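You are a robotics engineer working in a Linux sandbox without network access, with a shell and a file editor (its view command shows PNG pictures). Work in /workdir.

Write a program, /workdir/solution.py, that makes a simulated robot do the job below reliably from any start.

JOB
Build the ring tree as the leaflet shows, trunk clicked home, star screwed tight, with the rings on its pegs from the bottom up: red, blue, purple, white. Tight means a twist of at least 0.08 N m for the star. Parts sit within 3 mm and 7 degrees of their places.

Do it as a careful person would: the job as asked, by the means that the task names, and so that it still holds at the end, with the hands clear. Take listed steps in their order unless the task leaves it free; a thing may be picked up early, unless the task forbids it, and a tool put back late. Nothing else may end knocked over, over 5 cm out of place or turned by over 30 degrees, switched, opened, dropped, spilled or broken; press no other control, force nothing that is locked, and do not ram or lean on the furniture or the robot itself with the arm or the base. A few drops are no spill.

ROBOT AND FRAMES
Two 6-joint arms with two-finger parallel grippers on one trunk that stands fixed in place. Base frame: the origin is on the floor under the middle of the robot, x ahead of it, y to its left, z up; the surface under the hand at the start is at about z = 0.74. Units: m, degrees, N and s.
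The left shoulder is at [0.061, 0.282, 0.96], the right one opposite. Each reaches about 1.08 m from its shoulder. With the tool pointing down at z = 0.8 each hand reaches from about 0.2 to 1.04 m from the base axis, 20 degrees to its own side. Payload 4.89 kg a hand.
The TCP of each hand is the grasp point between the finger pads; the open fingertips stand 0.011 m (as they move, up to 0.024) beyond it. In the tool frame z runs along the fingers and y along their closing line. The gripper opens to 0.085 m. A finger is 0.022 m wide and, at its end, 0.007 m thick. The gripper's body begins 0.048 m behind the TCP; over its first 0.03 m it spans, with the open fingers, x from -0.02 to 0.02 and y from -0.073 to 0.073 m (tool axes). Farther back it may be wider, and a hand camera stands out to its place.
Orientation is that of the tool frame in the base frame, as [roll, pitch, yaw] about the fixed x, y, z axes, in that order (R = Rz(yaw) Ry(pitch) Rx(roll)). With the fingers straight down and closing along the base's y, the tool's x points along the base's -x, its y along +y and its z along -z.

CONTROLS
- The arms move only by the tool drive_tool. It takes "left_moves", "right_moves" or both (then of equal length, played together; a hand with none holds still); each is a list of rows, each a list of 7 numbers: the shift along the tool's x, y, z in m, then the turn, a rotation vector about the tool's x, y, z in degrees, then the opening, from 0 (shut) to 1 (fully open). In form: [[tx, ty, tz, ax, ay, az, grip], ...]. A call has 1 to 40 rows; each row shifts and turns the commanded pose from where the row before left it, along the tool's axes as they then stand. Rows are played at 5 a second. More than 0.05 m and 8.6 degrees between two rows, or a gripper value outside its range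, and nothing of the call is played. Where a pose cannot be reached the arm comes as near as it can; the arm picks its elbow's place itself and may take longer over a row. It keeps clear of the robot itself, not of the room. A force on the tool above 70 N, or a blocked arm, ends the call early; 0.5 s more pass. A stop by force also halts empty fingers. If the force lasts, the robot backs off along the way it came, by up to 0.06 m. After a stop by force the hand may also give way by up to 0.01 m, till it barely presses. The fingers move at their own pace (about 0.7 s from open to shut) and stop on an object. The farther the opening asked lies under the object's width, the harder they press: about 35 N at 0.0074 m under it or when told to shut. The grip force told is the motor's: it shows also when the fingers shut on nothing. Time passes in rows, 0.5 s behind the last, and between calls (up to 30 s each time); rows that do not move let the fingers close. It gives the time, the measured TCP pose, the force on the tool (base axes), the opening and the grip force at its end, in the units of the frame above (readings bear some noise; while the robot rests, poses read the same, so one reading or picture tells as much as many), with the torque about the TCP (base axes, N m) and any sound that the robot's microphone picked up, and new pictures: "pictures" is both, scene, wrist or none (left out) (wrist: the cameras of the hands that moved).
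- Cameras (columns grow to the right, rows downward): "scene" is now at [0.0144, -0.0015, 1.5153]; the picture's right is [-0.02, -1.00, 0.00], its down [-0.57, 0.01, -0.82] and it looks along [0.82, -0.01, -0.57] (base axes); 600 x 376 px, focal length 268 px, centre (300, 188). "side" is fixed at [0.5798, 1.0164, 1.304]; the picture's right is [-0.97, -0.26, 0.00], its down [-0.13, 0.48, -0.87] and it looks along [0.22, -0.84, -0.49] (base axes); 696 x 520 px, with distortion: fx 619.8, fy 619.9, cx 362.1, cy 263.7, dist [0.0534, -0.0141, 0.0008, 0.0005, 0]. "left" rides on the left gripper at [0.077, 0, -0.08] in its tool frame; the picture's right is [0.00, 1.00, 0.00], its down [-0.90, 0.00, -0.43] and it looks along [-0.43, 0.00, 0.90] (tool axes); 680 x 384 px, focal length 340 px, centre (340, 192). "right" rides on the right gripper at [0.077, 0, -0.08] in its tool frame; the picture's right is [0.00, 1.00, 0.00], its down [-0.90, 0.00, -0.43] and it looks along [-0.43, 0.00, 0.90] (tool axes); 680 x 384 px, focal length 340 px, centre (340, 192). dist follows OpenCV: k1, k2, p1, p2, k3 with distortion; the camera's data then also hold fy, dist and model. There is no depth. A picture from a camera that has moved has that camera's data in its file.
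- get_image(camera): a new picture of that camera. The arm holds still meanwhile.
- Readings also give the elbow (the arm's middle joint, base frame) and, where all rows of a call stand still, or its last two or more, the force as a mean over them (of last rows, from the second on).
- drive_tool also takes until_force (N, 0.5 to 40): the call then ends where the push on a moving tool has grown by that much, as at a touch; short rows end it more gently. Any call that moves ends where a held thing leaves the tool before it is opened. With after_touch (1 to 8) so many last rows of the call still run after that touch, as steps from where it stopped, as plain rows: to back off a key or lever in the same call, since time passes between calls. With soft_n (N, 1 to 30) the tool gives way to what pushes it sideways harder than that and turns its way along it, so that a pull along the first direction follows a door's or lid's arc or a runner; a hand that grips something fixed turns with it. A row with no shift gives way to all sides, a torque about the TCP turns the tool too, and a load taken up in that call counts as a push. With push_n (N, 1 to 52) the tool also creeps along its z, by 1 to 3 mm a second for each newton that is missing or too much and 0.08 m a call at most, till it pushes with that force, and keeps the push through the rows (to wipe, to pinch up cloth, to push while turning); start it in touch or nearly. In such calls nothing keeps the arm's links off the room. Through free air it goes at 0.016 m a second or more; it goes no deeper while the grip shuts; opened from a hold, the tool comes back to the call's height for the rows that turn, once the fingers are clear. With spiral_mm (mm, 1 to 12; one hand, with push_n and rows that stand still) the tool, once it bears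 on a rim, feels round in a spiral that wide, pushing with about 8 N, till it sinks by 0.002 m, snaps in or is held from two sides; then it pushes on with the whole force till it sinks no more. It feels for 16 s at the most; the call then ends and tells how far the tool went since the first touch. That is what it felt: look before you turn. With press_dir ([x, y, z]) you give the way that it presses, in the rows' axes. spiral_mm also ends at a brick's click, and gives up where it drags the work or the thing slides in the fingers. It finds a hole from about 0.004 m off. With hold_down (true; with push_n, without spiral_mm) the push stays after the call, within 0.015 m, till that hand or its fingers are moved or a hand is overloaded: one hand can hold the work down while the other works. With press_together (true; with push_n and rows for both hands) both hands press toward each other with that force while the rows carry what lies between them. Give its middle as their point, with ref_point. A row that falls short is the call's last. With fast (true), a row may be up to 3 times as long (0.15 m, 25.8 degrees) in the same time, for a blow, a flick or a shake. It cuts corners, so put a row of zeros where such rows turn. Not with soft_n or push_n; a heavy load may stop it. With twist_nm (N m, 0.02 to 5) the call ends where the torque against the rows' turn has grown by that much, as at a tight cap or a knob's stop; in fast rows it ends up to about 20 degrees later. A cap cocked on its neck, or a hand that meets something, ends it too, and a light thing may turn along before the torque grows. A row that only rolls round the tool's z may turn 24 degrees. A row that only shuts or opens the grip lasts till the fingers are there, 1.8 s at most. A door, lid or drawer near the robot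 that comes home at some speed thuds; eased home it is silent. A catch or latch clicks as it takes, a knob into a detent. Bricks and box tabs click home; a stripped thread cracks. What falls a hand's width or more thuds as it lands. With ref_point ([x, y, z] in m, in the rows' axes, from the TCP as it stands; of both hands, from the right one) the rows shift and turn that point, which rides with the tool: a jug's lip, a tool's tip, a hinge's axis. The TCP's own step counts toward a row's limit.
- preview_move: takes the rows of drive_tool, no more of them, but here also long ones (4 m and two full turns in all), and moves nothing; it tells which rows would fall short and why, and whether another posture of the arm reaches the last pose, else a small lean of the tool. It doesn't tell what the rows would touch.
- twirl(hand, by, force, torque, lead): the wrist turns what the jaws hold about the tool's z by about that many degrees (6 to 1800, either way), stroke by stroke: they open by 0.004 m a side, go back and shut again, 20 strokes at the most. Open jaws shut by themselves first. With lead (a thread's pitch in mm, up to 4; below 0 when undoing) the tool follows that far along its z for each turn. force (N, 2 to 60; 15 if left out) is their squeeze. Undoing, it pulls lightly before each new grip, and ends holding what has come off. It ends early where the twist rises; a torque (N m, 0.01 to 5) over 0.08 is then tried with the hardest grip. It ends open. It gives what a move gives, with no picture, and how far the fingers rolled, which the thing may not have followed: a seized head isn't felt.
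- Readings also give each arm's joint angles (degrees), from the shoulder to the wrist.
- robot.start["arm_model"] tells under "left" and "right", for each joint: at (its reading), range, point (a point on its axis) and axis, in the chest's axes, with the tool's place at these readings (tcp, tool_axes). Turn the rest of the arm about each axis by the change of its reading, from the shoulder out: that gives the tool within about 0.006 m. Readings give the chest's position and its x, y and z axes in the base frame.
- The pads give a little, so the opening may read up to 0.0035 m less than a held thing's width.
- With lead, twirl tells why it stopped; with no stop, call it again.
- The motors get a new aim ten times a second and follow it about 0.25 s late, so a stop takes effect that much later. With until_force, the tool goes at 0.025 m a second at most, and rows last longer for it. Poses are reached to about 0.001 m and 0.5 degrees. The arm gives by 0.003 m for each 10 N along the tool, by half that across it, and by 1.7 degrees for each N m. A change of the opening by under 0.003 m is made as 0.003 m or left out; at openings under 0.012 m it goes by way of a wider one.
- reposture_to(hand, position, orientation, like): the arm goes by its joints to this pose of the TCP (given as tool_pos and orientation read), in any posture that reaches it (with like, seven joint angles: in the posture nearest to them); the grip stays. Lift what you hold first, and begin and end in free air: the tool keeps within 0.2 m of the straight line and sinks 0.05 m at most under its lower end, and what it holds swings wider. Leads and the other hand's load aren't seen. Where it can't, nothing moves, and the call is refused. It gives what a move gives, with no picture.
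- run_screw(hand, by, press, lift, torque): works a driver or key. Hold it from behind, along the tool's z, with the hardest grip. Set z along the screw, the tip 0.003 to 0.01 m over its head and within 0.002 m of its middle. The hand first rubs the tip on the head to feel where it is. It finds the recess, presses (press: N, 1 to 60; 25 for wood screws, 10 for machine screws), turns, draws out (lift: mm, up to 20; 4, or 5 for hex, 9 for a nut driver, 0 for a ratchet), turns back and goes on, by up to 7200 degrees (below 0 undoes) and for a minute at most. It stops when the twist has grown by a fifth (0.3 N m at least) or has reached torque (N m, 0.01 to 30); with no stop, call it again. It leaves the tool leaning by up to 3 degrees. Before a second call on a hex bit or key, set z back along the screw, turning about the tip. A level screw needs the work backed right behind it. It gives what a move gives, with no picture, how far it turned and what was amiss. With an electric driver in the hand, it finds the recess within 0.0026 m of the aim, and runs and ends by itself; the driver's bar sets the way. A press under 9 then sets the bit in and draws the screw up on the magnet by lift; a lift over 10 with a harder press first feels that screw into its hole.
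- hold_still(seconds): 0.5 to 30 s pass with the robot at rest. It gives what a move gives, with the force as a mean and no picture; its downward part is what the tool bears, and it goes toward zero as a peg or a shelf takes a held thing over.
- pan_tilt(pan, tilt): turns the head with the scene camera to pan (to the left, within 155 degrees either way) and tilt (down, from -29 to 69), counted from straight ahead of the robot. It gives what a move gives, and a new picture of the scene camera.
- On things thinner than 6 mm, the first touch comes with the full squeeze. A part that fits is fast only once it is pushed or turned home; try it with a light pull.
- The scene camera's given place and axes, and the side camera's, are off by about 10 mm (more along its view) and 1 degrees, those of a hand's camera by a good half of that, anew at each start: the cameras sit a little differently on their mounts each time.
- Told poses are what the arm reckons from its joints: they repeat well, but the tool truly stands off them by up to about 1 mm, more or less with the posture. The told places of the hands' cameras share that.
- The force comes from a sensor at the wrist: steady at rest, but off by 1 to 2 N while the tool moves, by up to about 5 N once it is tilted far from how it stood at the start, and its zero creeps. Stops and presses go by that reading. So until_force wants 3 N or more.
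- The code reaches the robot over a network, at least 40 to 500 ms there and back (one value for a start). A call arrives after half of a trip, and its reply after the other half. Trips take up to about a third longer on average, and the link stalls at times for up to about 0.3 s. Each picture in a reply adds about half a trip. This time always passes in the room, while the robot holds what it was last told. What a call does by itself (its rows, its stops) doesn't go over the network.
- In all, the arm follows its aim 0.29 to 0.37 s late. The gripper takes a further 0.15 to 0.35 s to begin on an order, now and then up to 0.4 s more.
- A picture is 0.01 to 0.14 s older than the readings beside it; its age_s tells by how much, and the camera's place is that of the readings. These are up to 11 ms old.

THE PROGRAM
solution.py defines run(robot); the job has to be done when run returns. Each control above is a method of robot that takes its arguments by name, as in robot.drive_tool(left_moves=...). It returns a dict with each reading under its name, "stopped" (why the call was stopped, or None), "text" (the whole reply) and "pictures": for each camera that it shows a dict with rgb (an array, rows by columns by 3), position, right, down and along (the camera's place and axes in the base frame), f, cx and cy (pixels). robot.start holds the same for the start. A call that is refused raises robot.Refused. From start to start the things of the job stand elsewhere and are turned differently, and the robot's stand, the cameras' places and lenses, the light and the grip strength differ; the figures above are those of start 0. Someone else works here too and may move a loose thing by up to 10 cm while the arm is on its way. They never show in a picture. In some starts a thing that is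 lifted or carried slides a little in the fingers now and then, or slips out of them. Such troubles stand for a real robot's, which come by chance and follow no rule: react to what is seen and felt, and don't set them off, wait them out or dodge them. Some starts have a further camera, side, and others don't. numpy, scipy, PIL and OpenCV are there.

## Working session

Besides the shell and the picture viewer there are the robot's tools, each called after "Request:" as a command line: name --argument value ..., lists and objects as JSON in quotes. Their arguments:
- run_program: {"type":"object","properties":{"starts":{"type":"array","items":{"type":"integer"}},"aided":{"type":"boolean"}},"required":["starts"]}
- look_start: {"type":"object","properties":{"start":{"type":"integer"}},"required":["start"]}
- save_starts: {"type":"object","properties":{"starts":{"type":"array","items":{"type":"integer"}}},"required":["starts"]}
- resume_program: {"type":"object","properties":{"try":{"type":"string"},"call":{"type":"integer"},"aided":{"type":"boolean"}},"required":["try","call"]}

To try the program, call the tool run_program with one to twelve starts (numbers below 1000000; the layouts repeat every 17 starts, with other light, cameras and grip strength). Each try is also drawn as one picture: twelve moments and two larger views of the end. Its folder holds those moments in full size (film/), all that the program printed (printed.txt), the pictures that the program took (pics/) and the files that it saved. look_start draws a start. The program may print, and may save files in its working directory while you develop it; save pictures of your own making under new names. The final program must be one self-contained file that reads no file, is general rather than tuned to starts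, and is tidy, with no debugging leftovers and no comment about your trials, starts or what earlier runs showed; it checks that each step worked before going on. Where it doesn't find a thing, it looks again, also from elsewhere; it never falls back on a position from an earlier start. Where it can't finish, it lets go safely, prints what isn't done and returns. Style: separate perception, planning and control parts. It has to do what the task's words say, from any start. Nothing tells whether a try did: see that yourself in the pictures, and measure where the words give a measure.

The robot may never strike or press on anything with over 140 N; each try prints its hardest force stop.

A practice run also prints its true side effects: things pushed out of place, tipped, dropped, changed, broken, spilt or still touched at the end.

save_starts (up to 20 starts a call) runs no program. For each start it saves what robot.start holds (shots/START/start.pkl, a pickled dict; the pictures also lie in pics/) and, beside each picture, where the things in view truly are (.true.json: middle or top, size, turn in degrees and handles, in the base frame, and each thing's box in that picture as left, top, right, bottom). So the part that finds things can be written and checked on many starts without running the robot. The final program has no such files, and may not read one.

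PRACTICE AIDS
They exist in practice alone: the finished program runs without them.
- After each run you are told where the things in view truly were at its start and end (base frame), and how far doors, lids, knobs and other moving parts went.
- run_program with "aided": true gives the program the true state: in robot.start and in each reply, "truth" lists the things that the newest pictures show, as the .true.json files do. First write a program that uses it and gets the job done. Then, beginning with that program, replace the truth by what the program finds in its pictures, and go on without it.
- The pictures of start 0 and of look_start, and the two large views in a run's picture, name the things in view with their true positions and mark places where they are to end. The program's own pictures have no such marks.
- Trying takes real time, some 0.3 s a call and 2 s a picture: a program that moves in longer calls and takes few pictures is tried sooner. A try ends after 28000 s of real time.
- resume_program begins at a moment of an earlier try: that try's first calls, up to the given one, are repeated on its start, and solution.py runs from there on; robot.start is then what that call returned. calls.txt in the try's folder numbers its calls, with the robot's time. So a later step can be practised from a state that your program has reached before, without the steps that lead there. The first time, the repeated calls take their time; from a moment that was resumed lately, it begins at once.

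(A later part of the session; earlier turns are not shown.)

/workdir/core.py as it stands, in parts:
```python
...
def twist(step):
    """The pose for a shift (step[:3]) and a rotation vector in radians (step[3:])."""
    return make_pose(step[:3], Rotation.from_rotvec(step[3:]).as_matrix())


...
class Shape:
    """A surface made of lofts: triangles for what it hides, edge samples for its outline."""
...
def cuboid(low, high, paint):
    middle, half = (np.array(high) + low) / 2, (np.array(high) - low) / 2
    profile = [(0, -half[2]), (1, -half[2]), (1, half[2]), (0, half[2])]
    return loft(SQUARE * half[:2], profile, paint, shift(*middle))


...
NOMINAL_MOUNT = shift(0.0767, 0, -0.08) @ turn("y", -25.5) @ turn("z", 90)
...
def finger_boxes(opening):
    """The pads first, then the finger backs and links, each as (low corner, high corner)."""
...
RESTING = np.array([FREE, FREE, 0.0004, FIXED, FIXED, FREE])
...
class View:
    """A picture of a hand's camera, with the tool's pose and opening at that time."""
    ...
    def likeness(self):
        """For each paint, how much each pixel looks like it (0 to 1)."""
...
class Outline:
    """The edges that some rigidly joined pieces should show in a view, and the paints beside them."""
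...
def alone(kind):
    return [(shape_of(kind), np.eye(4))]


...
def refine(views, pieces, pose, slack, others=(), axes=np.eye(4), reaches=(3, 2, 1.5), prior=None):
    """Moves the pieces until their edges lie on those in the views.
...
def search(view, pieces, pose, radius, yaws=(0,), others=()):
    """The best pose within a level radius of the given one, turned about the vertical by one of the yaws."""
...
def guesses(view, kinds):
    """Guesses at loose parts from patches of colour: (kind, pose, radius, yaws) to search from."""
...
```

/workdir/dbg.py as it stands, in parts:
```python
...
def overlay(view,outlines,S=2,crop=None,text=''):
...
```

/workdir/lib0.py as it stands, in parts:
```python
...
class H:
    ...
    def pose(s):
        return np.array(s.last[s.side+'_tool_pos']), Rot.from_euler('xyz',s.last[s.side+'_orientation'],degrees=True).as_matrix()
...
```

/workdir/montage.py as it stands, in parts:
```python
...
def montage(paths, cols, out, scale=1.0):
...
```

```bash
cd /workdir; cat src/p2_perception.py; cat t1.py; cat lib0.py; cat dbg.py
```

```text
# ======================================================================================
# 2. Perception
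# ======================================================================================

FREE = 1.0
FIXED = 1e-5
# How far a fit may stray from where it starts: along x, y, z (m) and about x, y, z (rad).
RESTING = np.array([FREE, FREE, 0.0004, FIXED, FIXED, FREE])
GOOD_SCORE = 0.45


def ramp(value, low, high):
    return np.clip((value - low) / (high - low), 0, 1)


def sample(image, pixels):
    """Bilinear samples of an image at an array of (column, row) pixels."""
    flat = pixels.reshape(len(pixels), -1, 2).astype(np.float32)
    values = cv2.remap(image, flat, None, cv2.INTER_LINEAR, borderMode=cv2.BORDER_REPLICATE)
    return values.reshape(pixels.shape[:-1] + image.shape[2:])


class View:
    """A picture of a hand's camera, with the tool's pose and opening at that time."""

    def __init__(self, picture, opening, mount):
        axes = Rotation.from_matrix(np.c_[picture["right"], picture["down"], picture["along"]]).as_matrix()
        self.tool = make_pose(picture["position"], axes) @ inverse(NOMINAL_MOUNT)
        self.mount = mount
        self.opening = round(opening, 3)
        self.rgb = np.asarray(picture["rgb"])
        self.focal = picture["f"]
        self.centre = np.array([picture["cx"], picture["cy"]]) - 0.5
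        self.size = np.array(self.rgb.shape[1::-1])

    @property
    def camera(self):
        return self.tool @ self.mount

    def project(self, points):
        local = apply(inverse(self.camera), points)
        return local[..., :2] / np.maximum(local[..., 2:], 1e-3) * self.focal + self.centre

    def rays(self, pixels):
        return np.c_[(pixels - self.centre) / self.focal, np.ones(len(pixels))]

    def on_plane(self, pixels, height):
        """Where the rays through the pixels meet a level plane."""
        camera = self.camera
        rays = self.rays(np.atleast_2d(pixels)) @ camera[:3, :3].T
        return camera[:3, 3] + rays * ((height - camera[2, 3]) / np.minimum(rays[:, 2:], -1e-3))

    def contains(self, pixels, margin=3):
        return np.all((pixels > margin) & (pixels < self.size - 1 - margin), axis=-1)

    @cached_property
    def smooth(self):
        return cv2.GaussianBlur(self.rgb.astype(np.float32), (0, 0), 0.7)

    @cached_property
    def tint(self):
        """Log red/green, log blue/green and brightness, each relative to the white table."""
        logs = np.log(self.smooth + 6)
        chroma = logs[..., [0, 2]] - logs[..., 1:2]
        light = self.smooth.mean(axis=2)
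        pale = np.abs(chroma).max(axis=2) < 0.3
        white = pale & (light >= np.percentile(light[pale], 60)) if pale.any() else ~pale
        return np.dstack([chroma - np.median(chroma[white], axis=0), light / np.median(light[white])])

    @cached_property
    def likeness(self):
        """For each paint, how much each pixel looks like it (0 to 1)."""
        red, blue, light = np.moveaxis(self.tint, 2, 0)
        warm = ramp(red, -0.1, 0.05) * ramp(red + 0.5 * blue, 0.65, 0.4)
        maps = {"green": ramp(-red, 0.18, 0.4) * ramp(blue, 0.2, 0.0),
                "red": ramp(red + 0.5 * blue, 0.45, 0.8),
                "brown": ramp(light, 0.68, 0.48) * ramp(red, 0.9, 0.6) * ramp(red, -0.2, -0.05),
                "wood": warm * ramp(red - blue, 0.2, 0.5),
                "gold": warm * ramp(-blue, 0.15, 0.55),
                "dark": ramp(light, 0.65, 0.4) * ramp(np.abs(red) + np.abs(blue), 0.6, 0.35)}
        return {name: values.astype(np.float32) for name, values in maps.items()}

    def trace(self, pixels, things):
        """Depth, paint and index of the nearest of the (shape, pose) things at each pixel."""
        rays = self.rays(pixels).astype(np.float32)
        low, high = rays[:, :2].min(axis=0), rays[:, :2].max(axis=0)
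        depth, paint, index = np.full(len(rays), np.inf), np.full(len(rays), "", "U8"), np.full(len(rays), -1)
        to_camera = inverse(self.camera)
        for number, (shape, pose) in enumerate(things):
            corners = apply(to_camera @ pose, shape.triangles)
            flat = corners[..., :2] / np.maximum(corners[..., 2:], 1e-3)
            normals = np.cross(corners[:, 1] - corners[:, 0], corners[:, 2] - corners[:, 0])
            offsets = np.sum(normals * corners[:, 0], axis=1)
            keep = np.flatnonzero((offsets < 0) & np.all((flat.max(axis=1) > low) & (flat.min(axis=1) < high), axis=1))
            if not len(keep):
                continue
            inside = np.ones((len(rays), len(keep)), bool)
            for k in range(3):
                inside &= rays @ np.cross(corners[keep, k - 1], corners[keep, k]).T.astype(np.float32) <= 0
            ray, face = np.nonzero(inside)
            face = keep[face]
            reach = offsets[face] / np.minimum(np.sum(rays[ray] * normals[face], axis=1), -1e-15)
            order = [k for k in np.argsort(-reach) if reach[k] < depth[ray[k]]]
            depth[ray[order]], paint[ray[order]], index[ray[order]] = reach[order], shape.paints[face[order]], number
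        return depth, paint, index


class Outline:
    """The edges that some rigidly joined pieces should show in a view, and the paints beside them."""

    GAP = 2.0

    def __init__(self, view, pieces, pose, others=(), with_hand=True, most=350):
        self.view = view
        eye = apply(inverse(pose), view.camera[:3, 3])
        points, tangents, contours = [], [], []
        for shape, place in pieces:
            sight = apply(inverse(place), eye) - shape.points
            a, b = np.sum(sight * shape.normal_a, axis=1) > 0, np.sum(sight * shape.normal_b, axis=1) > 0
            shown = (a ^ b) | (a & b & shape.creases)
            points.append(apply(place, shape.points[shown]))
            tangents.append(shape.tangents[shown] @ place[:3, :3].T)
            contours.append((a ^ b)[shown])
        points, tangents, contours = map(np.concatenate, (points, tangents, contours))
        total = len(points)
        keep = np.flatnonzero(view.contains(view.project(apply(pose, points)), 5))
        in_frame = len(keep) / total
        keep = keep[np.linspace(0, len(keep) - 1, min(len(keep), most)).astype(int)]
        self.points, self.contours, self.share = points[keep], contours[keep], 0.0
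        self.pixels = view.project(apply(pose, self.points))
        along = view.project(apply(pose, self.points + 1e-4 * tangents[keep])) - self.pixels
        self.normals = along[:, ::-1] * (-1, 1) / np.maximum(np.linalg.norm(along, axis=1, keepdims=True), 1e-9)
        self.paints = np.full((2, len(keep)), "", "U8")
        if len(keep):
            things = [(shape, pose @ place) for shape, place in pieces] + list(others)
            self._drop_hidden(pose, things + [(hand_shape(view.opening), view.tool)] * with_hand, len(pieces))
            self.share *= in_frame

    def _drop_hidden(self, pose, things, own):
        probes = np.concatenate([self.pixels + step * self.normals for step in (self.GAP, -self.GAP, 0.3, -0.3)])
        depth, paint, index = (values.reshape(4, -1) for values in self.view.trace(probes, things))
        nearer = depth < apply(inverse(self.view.camera) @ pose, self.points)[:, 2] - 0.002
        covered = (nearer[:2] & (index[:2] >= own)).any(axis=0)
        shown = ~covered & ~(nearer[2] & nearer[3])
        self.share = 1 - covered.mean()
        self.points, self.pixels, self.normals, self.contours = (
            values[shown] for values in (self.points, self.pixels, self.normals, self.contours))
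        self.paints = paint[:2, shown]

    def scores(self, shifts):
        """How well the paints change across the edges as they should, for each shift of the outline."""
        total, count = np.zeros(len(shifts)), 0
        for name, likeness in self.view.likeness.items():
            sides = (self.paints[0] == name).astype(int) - (self.paints[1] == name)
            if sides.any():
                at = self.pixels[sides != 0][:, None] + shifts
                gap = (self.GAP * sides[:, None] * self.normals)[sides != 0][:, None]
                total += np.sum(sample(likeness, at + gap) - sample(likeness, at - gap), axis=0)
                count += np.count_nonzero(sides)
        return total / max(count, 15)

    def best_shift(self, radius):
        """The best shift within the radius (pixels), and its score."""
        best, step = np.zeros(2), max(1.0, radius / 12)
        for reach, spacing in ((radius, step), (step, 0.5)):
            steps = np.arange(-round(reach / spacing), round(reach / spacing) + 1) * spacing
            shifts = best + np.stack(np.meshgrid(steps, steps), axis=-1).reshape(-1, 2)
            scores = self.scores(shifts)
            best = shifts[np.argmax(scores - 1e-3 * np.linalg.norm(shifts, axis=1))]
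        return best, float(scores.max())

    def match(self, pose, reach):
        """Seeks the sharpest change of colour across each edge: (points, normals, pixels, weights)."""
        view = self.view
        pixels = view.project(apply(pose, self.points))
        if not len(pixels):
            return self.points, self.normals, pixels, np.zeros(0)
        offsets = np.arange(-reach - 1, reach + 1.01, 0.25)
        lines = pixels[:, None] + offsets[:, None] * self.normals[:, None]
        along = self.normals[:, None, ::-1] * (-1, 1)
        colours = sum(sample(view.smooth, lines + k * along) for k in (-1, 0, 1)) / 3
        change = np.linalg.norm(colours[:, 6:] - colours[:, :-6], axis=2)
        offsets = offsets[3:-3]
        peaks = (change[:, 1:-1] >= change[:, :-2]) & (change[:, 1:-1] > change[:, 2:])
        merit = peaks * change[:, 1:-1] * np.exp(-0.5 * (offsets[1:-1] / (0.8 * reach)) ** 2)
        rows, best = np.arange(len(pixels)), merit.argmax(axis=1) + 1
        before, peak, after = (change[rows, best + k] for k in (-1, 0, 1))
        found = offsets[best] + 0.125 * (before - after) / np.minimum(before - 2 * peak + after, -1e-6)
        weights = peaks.any(axis=1) * ramp(peak, 5, 25) * np.where(self.contours, 1.0, 0.4)
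        good = weights > 0
        return self.points[good], self.normals[good], (pixels + found[:, None] * self.normals)[good], weights[good]


@dataclass
class Fit:
    pose: np.ndarray
    score: float
    share: float

    @property
    def good(self):
        return self.score >= GOOD_SCORE


def alone(kind):
    return [(shape_of(kind), np.eye(4))]


def as_things(parts):
    return [(part.shape, part.pose) for part in parts]


def centre_of(pieces):
    shape, place = pieces[0]
    return apply(place, (shape.low + shape.high) / 2)


def refine(views, pieces, pose, slack, others=(), axes=np.eye(4), reaches=(3, 2, 1.5), prior=None):
    """Moves the pieces until their edges lie on those in the views.

    slack holds the pose near the prior (by default the given pose), along and about the given axes.
    """
    prior = pose if prior is None else prior
    pivot = make_pose(apply(prior, centre_of(pieces)), axes[:3, :3])
    local = inverse(pivot) @ prior
    start = inverse(pivot) @ pose @ inverse(local)
    step = np.r_[start[:3, 3], Rotation.from_matrix(start[:3, :3]).as_rotvec()]
    for stage, reach in enumerate(reaches):
        if stage in (0, len(reaches) - 1):
            outlines = [Outline(view, pieces, pose, others) for view in views]
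        matches = [outline.match(pose, reach) for outline in outlines]
        weights = np.concatenate([match[3] * 60 / max(60, len(match[3])) for match in matches])

        def misses(values):
            moved = pivot @ twist(values) @ local
            return np.concatenate([np.sum((view.project(apply(moved, points)) - pixels) * normals, axis=1)
                                   for view, (points, normals, pixels, _) in zip(views, matches)])

        slopes = np.stack([(misses(step + 1e-5 * unit) - misses(step)) / 1e-5 for unit in np.eye(6)], axis=1)
        stiffness = 0.7 ** 2 / np.minimum(slack, [0.03] * 3 + [0.5] * 3) ** 2
        for _ in range(4):
            errors = misses(step)
            trust = weights / (1 + (errors / (0.35 * reach)) ** 2)
            step -= np.linalg.solve(slopes.T @ (slopes * trust[:, None]) + np.diag(stiffness),
                                    slopes.T @ (trust * errors) + stiffness * step)
        pose = pivot @ twist(step) @ local
    return judge(views, pieces, pose, others)


def judge(views, pieces, pose, others=()):
    """How well the views bear out that the pieces are at this pose."""
    outlines = [Outline(view, pieces, pose, others) for view in views]
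    counts = np.array([len(outline.points) + 1e-6 for outline in outlines])
    scores = np.array([outline.scores(np.zeros((1, 2)))[0] for outline in outlines])
    return Fit(pose, float(scores @ counts / counts.sum()), max(outline.share for outline in outlines))


def search(view, pieces, pose, radius, yaws=(0,), others=()):
    """The best pose within a level radius of the given one, turned about the vertical by one of the yaws."""
    middle = apply(pose, centre_of(pieces))
    pixel = view.project(middle)
    reach = radius * view.focal / np.linalg.norm(middle - view.camera[:3, 3])
    best = None
    for yaw in yaws:
        turned = shift(*middle) @ turn("z", yaw) @ shift(*-middle) @ pose
        offset, score = Outline(view, pieces, turned, others, most=160).best_shift(reach)
        if best is None or score > best.score:
            best = Fit(shift(*(view.on_plane(pixel + offset, middle[2])[0] - middle)) @ turned, score, 1.0)
    return best


def locate(views, pieces, pose, radius=0.006, yaws=(0,), others=(), slack=RESTING):
    """Finds something that rests near the given pose."""
    rough = search(views[-1], pieces, pose, radius, yaws, others)
    return refine(views, pieces, rough.pose, slack, others)


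# ---- finding loose parts

def blobs(view, paint, height, least_area):
    """Patches of a paint, each as its points on a level plane at that height over the table."""
    mask = cv2.morphologyEx((view.likeness[paint] > 0.5).astype(np.uint8), cv2.MORPH_CLOSE, np.ones((3, 3)))
    count, labels, stats, _ = cv2.connectedComponentsWithStats(mask)
    for label in range(1, count):
        if stats[label, cv2.CC_STAT_AREA] < 8:
            continue
        points = view.on_plane(np.argwhere(labels == label)[:, ::-1].astype(float), TABLE_Z + height)
        sight = np.median(points, axis=0) - view.camera[:3, 3]
        reach = np.linalg.norm(sight)
        if reach < 0.75 and len(points) * (reach / view.focal) ** 2 > least_area and -sight[2] > 0.35 * reach:
            yield points[:, :2]


def spread(points):
    """Middle, bearing, length and width of the smallest rectangle round the points."""
    middle, (length, width), angle = cv2.minAreaRect(points.astype(np.float32) * 1000)
    if width > length:
        length, width, angle = width, length, angle + 90
    return np.array(middle) / 1000, angle, length / 1000, width / 1000


def guesses(view, kinds):
    """Guesses at loose parts from patches of colour: (kind, pose, radius, yaws) to search from."""
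    for points in blobs(view, "red", 0.042, 1.2e-3) if "base" in kinds else ():
        middle, _, length, _ = spread(points)
        if length < 0.11:
            yield "base", on_table(*middle), 0.012, range(0, 90, 8)
    for points in blobs(view, "green", 0.009, 6e-4):
        middle, angle, length, width = spread(points)
        for kind, true_length in BOUGH_LENGTHS.items():
            if abs(length - true_length) < 0.022 and width < 0.06:
                yaws = range(-40, 41, 8) if kind == "top bough" else (-3, 0, 3)
                yield kind, on_table(*middle, angle), 0.008, yaws
    for points in blobs(view, "wood", 0.012, 2.5e-4):
        middle, angle, length, width = spread(points)
        if 0.19 < length < 0.26 and width < 0.07:
            for end in (0, 180):
                yield "trunk", on_table(*middle, angle + end) @ lying("trunk"), 0.015, (-2, 0, 2)
        elif 0.024 < width and length < 0.11:
            ends = [0] if length < 0.07 else [-0.25 * length, 0.25 * length]
            for along in ends:
                yield "bead", on_table(*middle, angle) @ shift(along), 0.014, (0,)
    for points in blobs(view, "gold", 0.009, 2e-5):
        middle, angle, length, width = spread(points)
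        if 0.012 < length < 0.045:
            yield "ring", on_table(*middle), 0.012, (0,)
        elif 0.045 < length < 0.095 and width > 0.033:
            yield "star", on_table(*middle) @ lying("star"), 0.012, range(0, 360, 12)


def overlap(a, b):
    """Whether two parts would have to share their space."""
    if np.linalg.norm(a.middle - b.middle) > 0.25:
        return False
    return any(np.all((inside > first.shape.low + 0.003) & (inside < first.shape.high - 0.003), axis=1).mean() > 0.05
               or np.linalg.norm((first.middle - second.middle)[:2]) < 0.015
               for first, second in ((a, b), (b, a))
               for inside in [apply(inverse(first.pose), second.skin)])


def sightings(view, kinds, others=()):
    """The loose parts of these kinds that a view shows, best first."""
    found = []
    for kind, pose, radius, yaws in guesses(view, kinds):
        if kind not in kinds:
            continue
        rough = search(view, alone(kind), pose, radius, yaws, others)
        if rough.score > 0.5 * GOOD_SCORE:
            fit = refine([view], alone(kind), rough.pose, RESTING, others)
            if fit.good and fit.share > 0.6:
                found.append(Part(kind, fit.pose, fit.score * fit.share))
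    return sorted(found, key=lambda part: -part.score)


def band_votes(view, pose, others=()):
    """How many pixels of a ring's band speak for each of the ring colours."""
    around = circle(48)
    facing = around @ apply(inverse(pose), view.camera[:3, 3])[:2]
    around = around[facing > 0.5 * facing.max()]
    points = np.concatenate([np.c_[0.0117 * around, np.full(len(around), z)] for z in (0.003, 0.0045, 0.006)])
    pixels = view.project(apply(pose, points))
    things = [(shape_of("ring"), pose), (hand_shape(view.opening), view.tool), *others]
    pixels = pixels[view.contains(pixels) & (view.trace(pixels, things)[1] == "band")]
    if len(pixels) < 6:
        return np.zeros(len(RING_COLOURS))
    tints = sample(np.ascontiguousarray(view.tint[..., :2]), pixels)
    hues = np.degrees(np.arctan2(tints[:, 1], tints[:, 0]))
    strength = np.linalg.norm(tints, axis=1)
    votes = [ramp(strength, 0.15, 0.35) * ramp(np.abs(hues - hue), 38, 22) for hue in (-12, 118, 52)]
    votes.append(ramp(strength, 0.25, 0.12))
    height = np.linalg.norm(np.diff(view.project(apply(pose, [(0, 0, 0), (0, 0, 0.0085)])), axis=0))
    return np.mean(votes, axis=1) * max(0.0, height - 2.5)


def name_colours(rings, colours):
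    """Shares the colours out among the rings, as their votes fit best."""
    if rings:
        votes = np.array([ring.colour_votes / (ring.colour_votes.sum() + 1) for ring in rings])
        rows, columns = linear_sum_assignment(-votes[:, [RING_COLOURS.index(colour) for colour in colours]])
        for row, column in zip(rows, columns):
            rings[row].colour = colours[column]


# ---- calibration of a hand's camera

@lru_cache(maxsize=None)
def pad_shape(side):
    low, high = finger_boxes(FULL_OPENING)[side]
    return Shape(cuboid(low, high, "dark"))


def pad_outline(view, side, pose):
    """The edges at the tip and the inner face of an open finger, which stand free against the table."""
    outline = Outline(view, [(pad_shape(side), np.eye(4))], pose, with_hand=False)
    near_tip = outline.points[:, 2] > fingertip(FULL_OPENING) - 0.025
    free = (outline.points[:, 2] > fingertip(FULL_OPENING) - 0.006) | (outline.points[:, 0] < 0)
    keep = outline.contours & near_tip & free
    outline.points, outline.pixels, outline.normals, outline.contours = (
        values[keep] for values in (outline.points, outline.pixels, outline.normals, outline.contours))
    outline.paints = outline.paints[:, keep]
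    return outline


def calibrate(views, base_poses):
    """The camera's true place on the hand, from views of the base and of the open fingers.

    Returns the mount, the base's pose and the typical miss in pixels.
    """
    pad_matches = []
    for view, side in itertools.product(views, (0, 1)):
        outline = pad_outline(view, side, view.tool)
        offset, score = outline.best_shift(45)
        if score > 0.5:
            pad_matches.append((view, (outline.points, outline.normals, outline.pixels + offset,
                                       np.full(len(outline.points), 0.2))))
    base_matches = [(view, Outline(view, alone("base"), pose).match(pose, 2)) for view, pose in zip(views, base_poses)]
    base, mount = base_poses[0], views[0].mount
    for view_number, (view, (points, *rest)) in enumerate(base_matches):
        twin = min(symmetries("base"), key=lambda s: angle_between(base @ s, base_poses[view_number]))
        base_matches[view_number] = (view, (apply(twin, points), *rest))

    def poses(values):
        return mount @ twist(values[:6]), base @ shift(*values[6:9]) @ turn("z", math.degrees(values[9]))

    def misses(values):
        new_mount, new_base = poses(values)
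        errors = []
        for matches, on_hand in ((base_matches, False), (pad_matches, True)):
            for view, (points, normals, pixels, weights) in matches:
                view.mount = new_mount
                seen = view.project(apply(view.tool if on_hand else new_base, points))
                errors.append(np.sum((seen - pixels) * normals, axis=1) * np.sqrt(weights))
        return np.concatenate(errors)

    for reach in (4, 2, 1.5):
        result = least_squares(misses, np.zeros(10), loss="cauchy", f_scale=reach / 3, x_scale="jac", max_nfev=25)
        mount, base = poses(result.x)
        for view in views:
            view.mount = mount
        base_matches = [(view, Outline(view, alone("base"), base).match(base, reach)) for view in views]
        pad_matches = [(view, pad_outline(view, side, view.tool).match(view.tool, reach))
                       for view, side in itertools.product(views, (0, 1))]
    return mount, base, float(np.median(np.abs(result.fun)))
import pickle,time
from core import *
from dbg import *; from montage import montage
np.set_printoptions(precision=4,suppress=True,linewidth=160)
LOG=pickle.load(open('geo0.pkl','rb'))
def V(i,m=NOMINAL_MOUNT): s,t,r=LOG[i-1]; return View(r['pictures'][s],r[s+'_width'],m)
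mL,mR=pickle.load(open('mounts0.pkl','rb'))
M=NOMINAL_MOUNT@twist(mL)
v=V(1,M); print(v.tool,LOG[0][2]['left_tool_pos'])
out=[overlay(v,[pad_outline(v,s,v.tool)],5,25) for s in (0,1)]
for s in (0,1):
    for i in (1,2,6,11):
        v=V(i,M); o=pad_outline(v,s,v.tool); P,n,q,w=o.match(v.tool,4); r=((v.project(apply(v.tool,P))-q)*n).sum(1)
    print(np.c_[P*1000,n,r].round(2))
for ids in ([1,2,4,6,8],[1,2,3,4,5,6,7,8,9]):
    vs=[V(i) for i in ids]; t=time.time()
    fs=[sightings(v,['base']) for v in vs]; print([[round(p.score,2) for p in f] for f in fs],time.time()-t)
    vs=[v for v,f in zip(vs,fs) if f]
    m,b,e=calibrate(vs,[f[0].pose for f in fs if f]); d=inverse(NOMINAL_MOUNT)@m; print(d[:3,3],Rotation.from_matrix(d[:3,:3]).as_rotvec(),b[:3,3],e,time.time()-t)
print(mL)
for i in (47,50):
    v=V(i,M); out.append(overlay(v,[Outline(v,[(hand_shape(v.opening),np.eye(4))],v.tool,with_hand=False,most=3000)],1.3))
montage(out,2,'v/a.png')
import numpy as np, math, pickle
from scipy.spatial.transform import Rotation as Rot
np.set_printoptions(precision=4,suppress=True,linewidth=160)
def Rz(d): return Rot.from_euler('z',d,degrees=True).as_matrix()
def Ry(d): return Rot.from_euler('y',d,degrees=True).as_matrix()
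def Rx(d): return Rot.from_euler('x',d,degrees=True).as_matrix()
DOWN=np.diag([-1.,1,-1]); UP=np.array([0,0,1.])
CAM=np.array([0.077,0,-0.08]); ALONG=np.array([-0.431,0,0.9024])
def ori(az,tilt,roll=0): return Rz(az)@Ry(-tilt)@DOWN@Rz(roll)
def fk(q,s):
    q1,q2,q4,q5,q6,q7=np.radians(q); psi=-s*q1
    e=np.array([math.cos(psi),math.sin(psi),0]); n=np.array([-e[1],e[0],0])
    B=np.array([.06,.42*s,.96]); phi=q2+q4-q5
    w1=B+.425*(math.sin(q2)*e+math.cos(q2)*UP)+.392*(math.sin(q2+q4)*e+math.cos(q2+q4)*UP)
    u=math.cos(phi)*e-math.sin(phi)*UP; v=-math.sin(phi)*e-math.cos(phi)*UP
    t=v*math.sin(q6)-s*n*math.cos(q6)
    x=-u*math.cos(q7)+np.cross(-s*t,-u)*math.sin(q7)
    return w1-.134*s*n+.1*u+.242*t, np.c_[x,np.cross(t,x),t]
def ik(p,R,s):
    t=R[:,2]; d=p-.242*t-np.array([.06,.42*s,.96]); r=math.hypot(d[0],d[1])
    psi=math.atan2(d[1],d[0])+s*math.asin(.134/r)
    e=np.array([math.cos(psi),math.sin(psi),0]); n=np.array([-e[1],e[0],0])
    q6=math.acos(-s*t@n); phi=math.atan2(-t@e,-t[2]); u=math.cos(phi)*e-math.sin(phi)*UP
    w=d-.1*u; a,b=w@e,w[2]; c=(a*a+b*b-.425**2-.392**2)/(2*.425*.392)
    if abs(c)>1: return None
    q4=math.acos(c); q2=math.atan2(a,b)-math.atan2(.392*math.sin(q4),.425+.392*c)
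    q7=math.atan2(R[:,0]@np.cross(-s*t,-u),-R[:,0]@u)
    return np.degrees([-s*psi,q2,q4,q2+q4-phi,q6,q7])
LOG=[]
class H:
    def __init__(s,robot,side):
        s.r=robot; s.side=side; s.last=robot.start; s.grip=1.0; s.s=1 if side=='left' else -1
    def pose(s):
        return np.array(s.last[s.side+'_tool_pos']), Rot.from_euler('xyz',s.last[s.side+'_orientation'],degrees=True).as_matrix()
    def rows(s,p0,R0,p1,R1,g,step=0.04,turn=8.0):
        rv=Rot.from_matrix(R0.T@R1).as_rotvec(degrees=True)
        n=max(1,int(math.ceil(max(np.linalg.norm(p1-p0)/step,np.linalg.norm(rv)/turn))))
        out=[];R=R0
        for i in range(n):
            out.append([float(v) for v in list(R.T@(p1-p0)/n)+list(rv/n)+[g]])
            R=R@Rot.from_rotvec(rv/n,degrees=True).as_matrix()
        return out
    def drive(s,rows,tag='',**k):
        s.last=s.r.drive_tool(**{s.side+'_moves':rows},**k); LOG.append((s.side,tag,s.last)); return s.last
    def say(s,tag=''):
        r=s.last; h=s.side
        extra=[l for l in r['text'].split('\n') if not l.startswith(('left','right','chest','head','time_s'))]
        print(tag,r['time_s'],r[h+'_tool_pos'],r[h+'_orientation'],'F',r[h+'_ft_force'],'T',r[h+'_ft_torque'],'w',r[h+'_width'],r[h+'_grip_force'],r['stopped'],extra)
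    def go(s,p,R=None,g=None,step=0.04,**k):
        p0,R0=s.pose()
        if g is not None: s.grip=g
        rows=s.rows(p0,R0,np.array(p,float),R0 if R is None else R,s.grip,step)
        while len(rows)>40:
            s.drive(rows[:40]); rows=rows[40:]
        return s.drive(rows,**k)
    def goj(s,p,R,g=None,**k):
        if g is not None: s.grip=g
        p0,R0=s.pose(); q0=ik(p0,R0,s.s); q1=ik(np.array(p,float),R,s.s)
        if q1 is None or abs(q1[5])>174: print('unreachable',p,q1); return None
        n=max(1,int(np.abs(q1-q0).max()/6)); rows=[]
        for i in range(1,n+1):
            p1,R1=fk(q0+(q1-q0)*i/n,s.s); rows+=s.rows(p0,R0,p1,R1,s.grip,.049,8.5); p0,R0=p1,R1
        while len(rows)>40:
            s.drive(rows[:40]); rows=rows[40:]
        return s.drive(rows,**k)
    def look(s,target,R,dist,tag='',**k):
        p=np.array(target)-R@(CAM+dist*ALONG)
        r=s.goj(p,R,pictures='wrist',tag=tag,**k)
        if r is None: return
        p1,R1=s.pose(); c=r['pictures'][s.side]
        print(len(LOG),tag,'err',p1-p,Rot.from_matrix(R.T@R1).as_rotvec(degrees=True).round(2),'cam',R1.T@(c['position']-p1),R1.T@c['along'],'fk',fk(np.delete(r[s.side+'_joint angles'],2),s.s)[0]-p1,r['stopped'] or '')
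        return r
def save():
    pickle.dump(LOG,open('log.pkl','wb'))
import cv2,numpy as np
def overlay(view,outlines,S=2,crop=None,text=''):
    im=view.rgb[...,::-1]; x0=y0=0
    pts=[o.pixels for o in outlines if len(o.pixels)]
    if crop and pts:
        u=np.concatenate(pts); x0,y0=np.maximum(u.min(0)-crop,0).astype(int); x1,y1=(u.max(0)+crop).astype(int); im=im[y0:y1,x0:x1]
    im=cv2.resize(im,None,fx=S,fy=S,interpolation=cv2.INTER_CUBIC)
    for o in outlines:
        for p,c in zip(o.pixels,o.contours): cv2.circle(im,tuple(np.round(((p-[x0,y0]+.5)*S-.5)*16).astype(int)),14,(255,255,0) if c else (255,0,255),-1,cv2.LINE_AA,4)
    im=im[::-1,::-1].copy(); cv2.putText(im,text,(4,16),0,.5,(0,0,255),1,cv2.LINE_AA); return im
```

```bash
cd /workdir; cat > t2.py <<'E'
import pickle,time
from core import *
from dbg import *; from montage import montage
np.set_printoptions(precision=4,suppress=True,linewidth=160)
LOG=pickle.load(open('geo0.pkl','rb'))
def V(i,m=NOMINAL_MOUNT): s,t,r=LOG[i-1]; return View(r['pictures'][s],r[s+'_width'],m)
out=[]
for i in range(1,10):
    v=V(i)
    for k,p,r,y in guesses(v,['base']):
        if k!='base': continue
        ro=search(v,alone(k),p,r,y); f=refine([v],alone(k),ro.pose,RESTING)
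        print(i,p[:3,3],ro.pose[:3,3],round(ro.score,2),round(f.score,2),f.share)
        out.append(overlay(v,[Outline(v,alone(k),f.pose)],1))
    if i in (1,4): out.append(cv2.cvtColor((np.hstack([v.likeness['red'],v.likeness['brown']])*255).astype(np.uint8)[::-1,::-1],cv2.COLOR_GRAY2BGR)[::2,::2].copy())
montage(out,3,'v/a.png')
E
python3 t2.py; cat montage.py
```

```text
1 [0.7755 0.1786 0.74  ] [0.777 0.178 0.74 ] 0.41 0.35 1.0
2 [0.78   0.1832 0.74  ] [0.7803 0.1808 0.74  ] 0.41 0.41 1.0
3 [0.7832 0.1823 0.74  ] [0.782  0.1817 0.74  ] 0.37 0.34 1.0
4 [0.7779 0.1748 0.74  ] [0.7789 0.1751 0.74  ] 0.38 0.36 1.0
5 [0.7811 0.1727 0.74  ] [0.7788 0.1747 0.74  ] 0.3 0.28 1.0
6 [0.7779 0.1785 0.74  ] [0.7795 0.1767 0.74  ] 0.27 0.26 1.0
7 [0.7698 0.1776 0.74  ] [0.7739 0.1798 0.74  ] 0.63 0.39 0.9428571428571428
8 [0.7738 0.188  0.74  ] [0.7762 0.1847 0.74  ] 0.79 0.77 1.0
9 [0.7698 0.1718 0.74  ] [0.7736 0.1749 0.74  ] 0.87 0.86 1.0
import sys, cv2, numpy as np
def montage(paths, cols, out, scale=1.0):
    ims=[cv2.imread(p) if isinstance(p,str) else p for p in paths]
    ims=[cv2.resize(i,None,fx=scale,fy=scale,interpolation=cv2.INTER_CUBIC if scale>1 else cv2.INTER_AREA) for i in ims]
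    h=max(i.shape[0] for i in ims); w=max(i.shape[1] for i in ims)
    rows=(len(ims)+cols-1)//cols
    M=np.zeros((rows*h,cols*w,3),np.uint8)
    for k,i in enumerate(ims):
        r,c=divmod(k,cols); M[r*h:r*h+i.shape[0],c*w:c*w+i.shape[1]]=i
    cv2.imwrite(out,M)
if __name__=='__main__':
    montage(sys.argv[4:],int(sys.argv[2]),sys.argv[1],float(sys.argv[3]))
```

View /workdir/v/a.png

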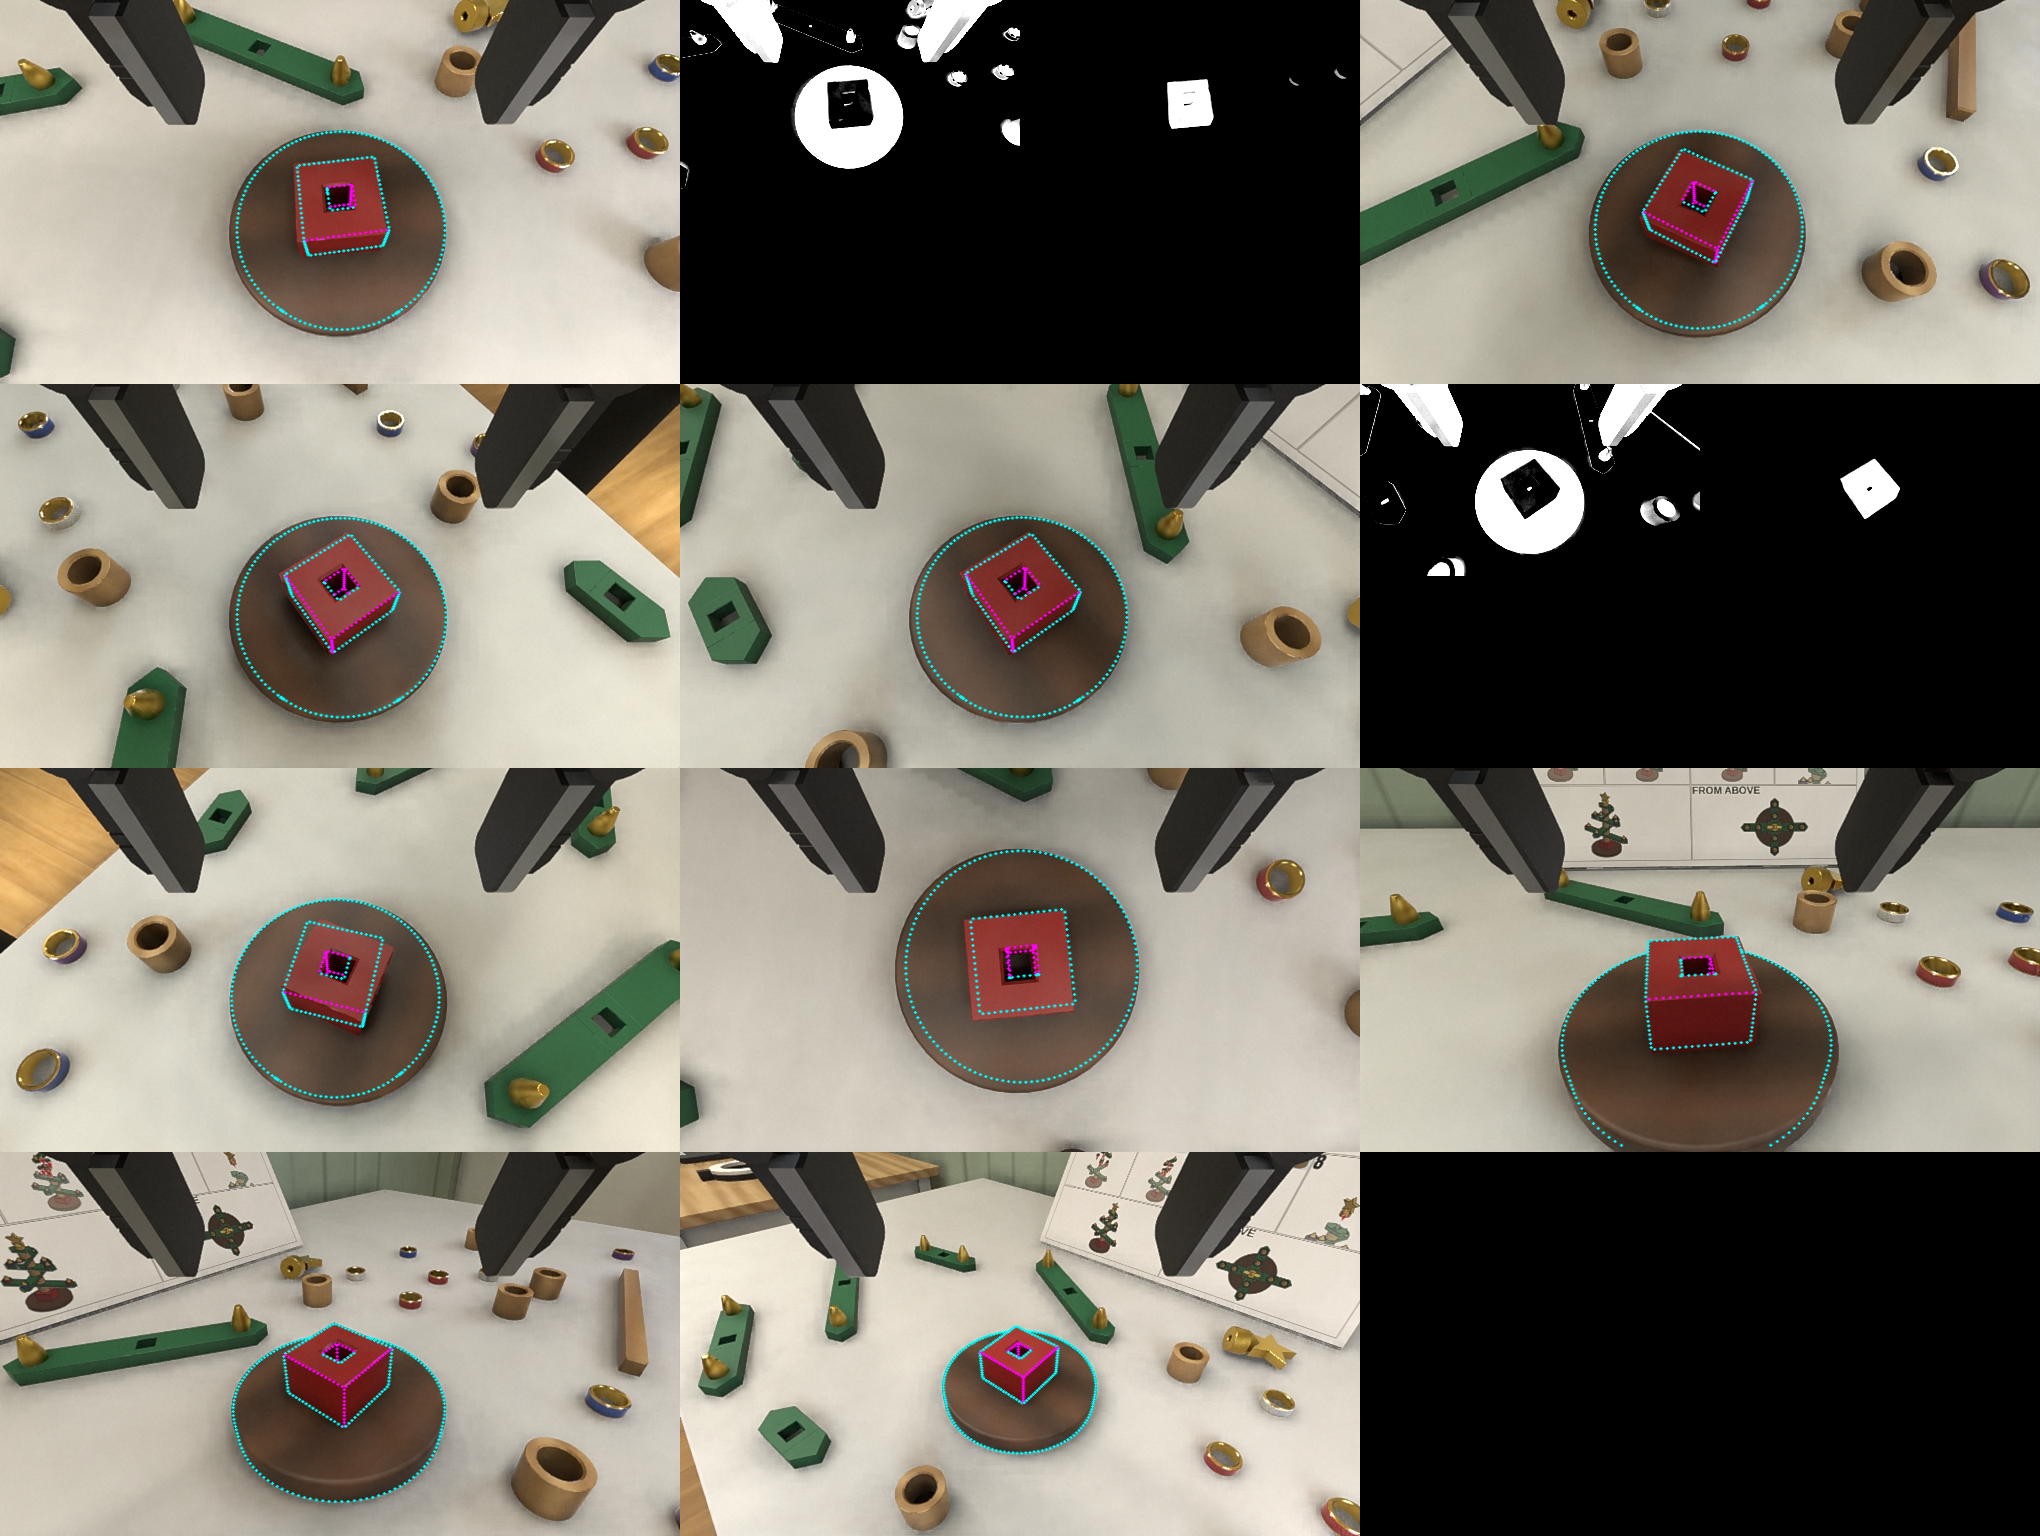

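```bash
cd /workdir; cat > t3.py <<'E'
import pickle,time
from core import *
from dbg import *; from montage import montage
np.set_printoptions(precision=4,suppress=True,linewidth=160)
LOG=pickle.load(open('geo0.pkl','rb'))
def V(i,m=NOMINAL_MOUNT): s,t,r=LOG[i-1]; return View(r['pictures'][s],r[s+'_width'],m)
mL,mR=pickle.load(open('mounts0.pkl','rb'))
M=NOMINAL_MOUNT@twist(mL)
out=[]
for i in (6,44,47,50,55):
    v=V(i,M); print(i,LOG[i-1][:2],v.opening)
    v.rgb=(255*(v.rgb/255)**0.6).astype(np.uint8)
    b=finger_boxes(v.opening)
    out.append(overlay(v,[Outline(v,[(Shape(cuboid(*b[s],'dark')),np.eye(4))],v.tool,with_hand=False) for s in (0,1)],3,60))
montage(out,1,'v/a.png')
E
python3 t3.py
```

```text
6 ('left', 'base') 0.085
44 ('left', 'fingers') 0.085
47 ('left', 'fingers') 0.03
50 ('left', 'fingers') 0.0
55 ('left', 'fingers') 0.03
```

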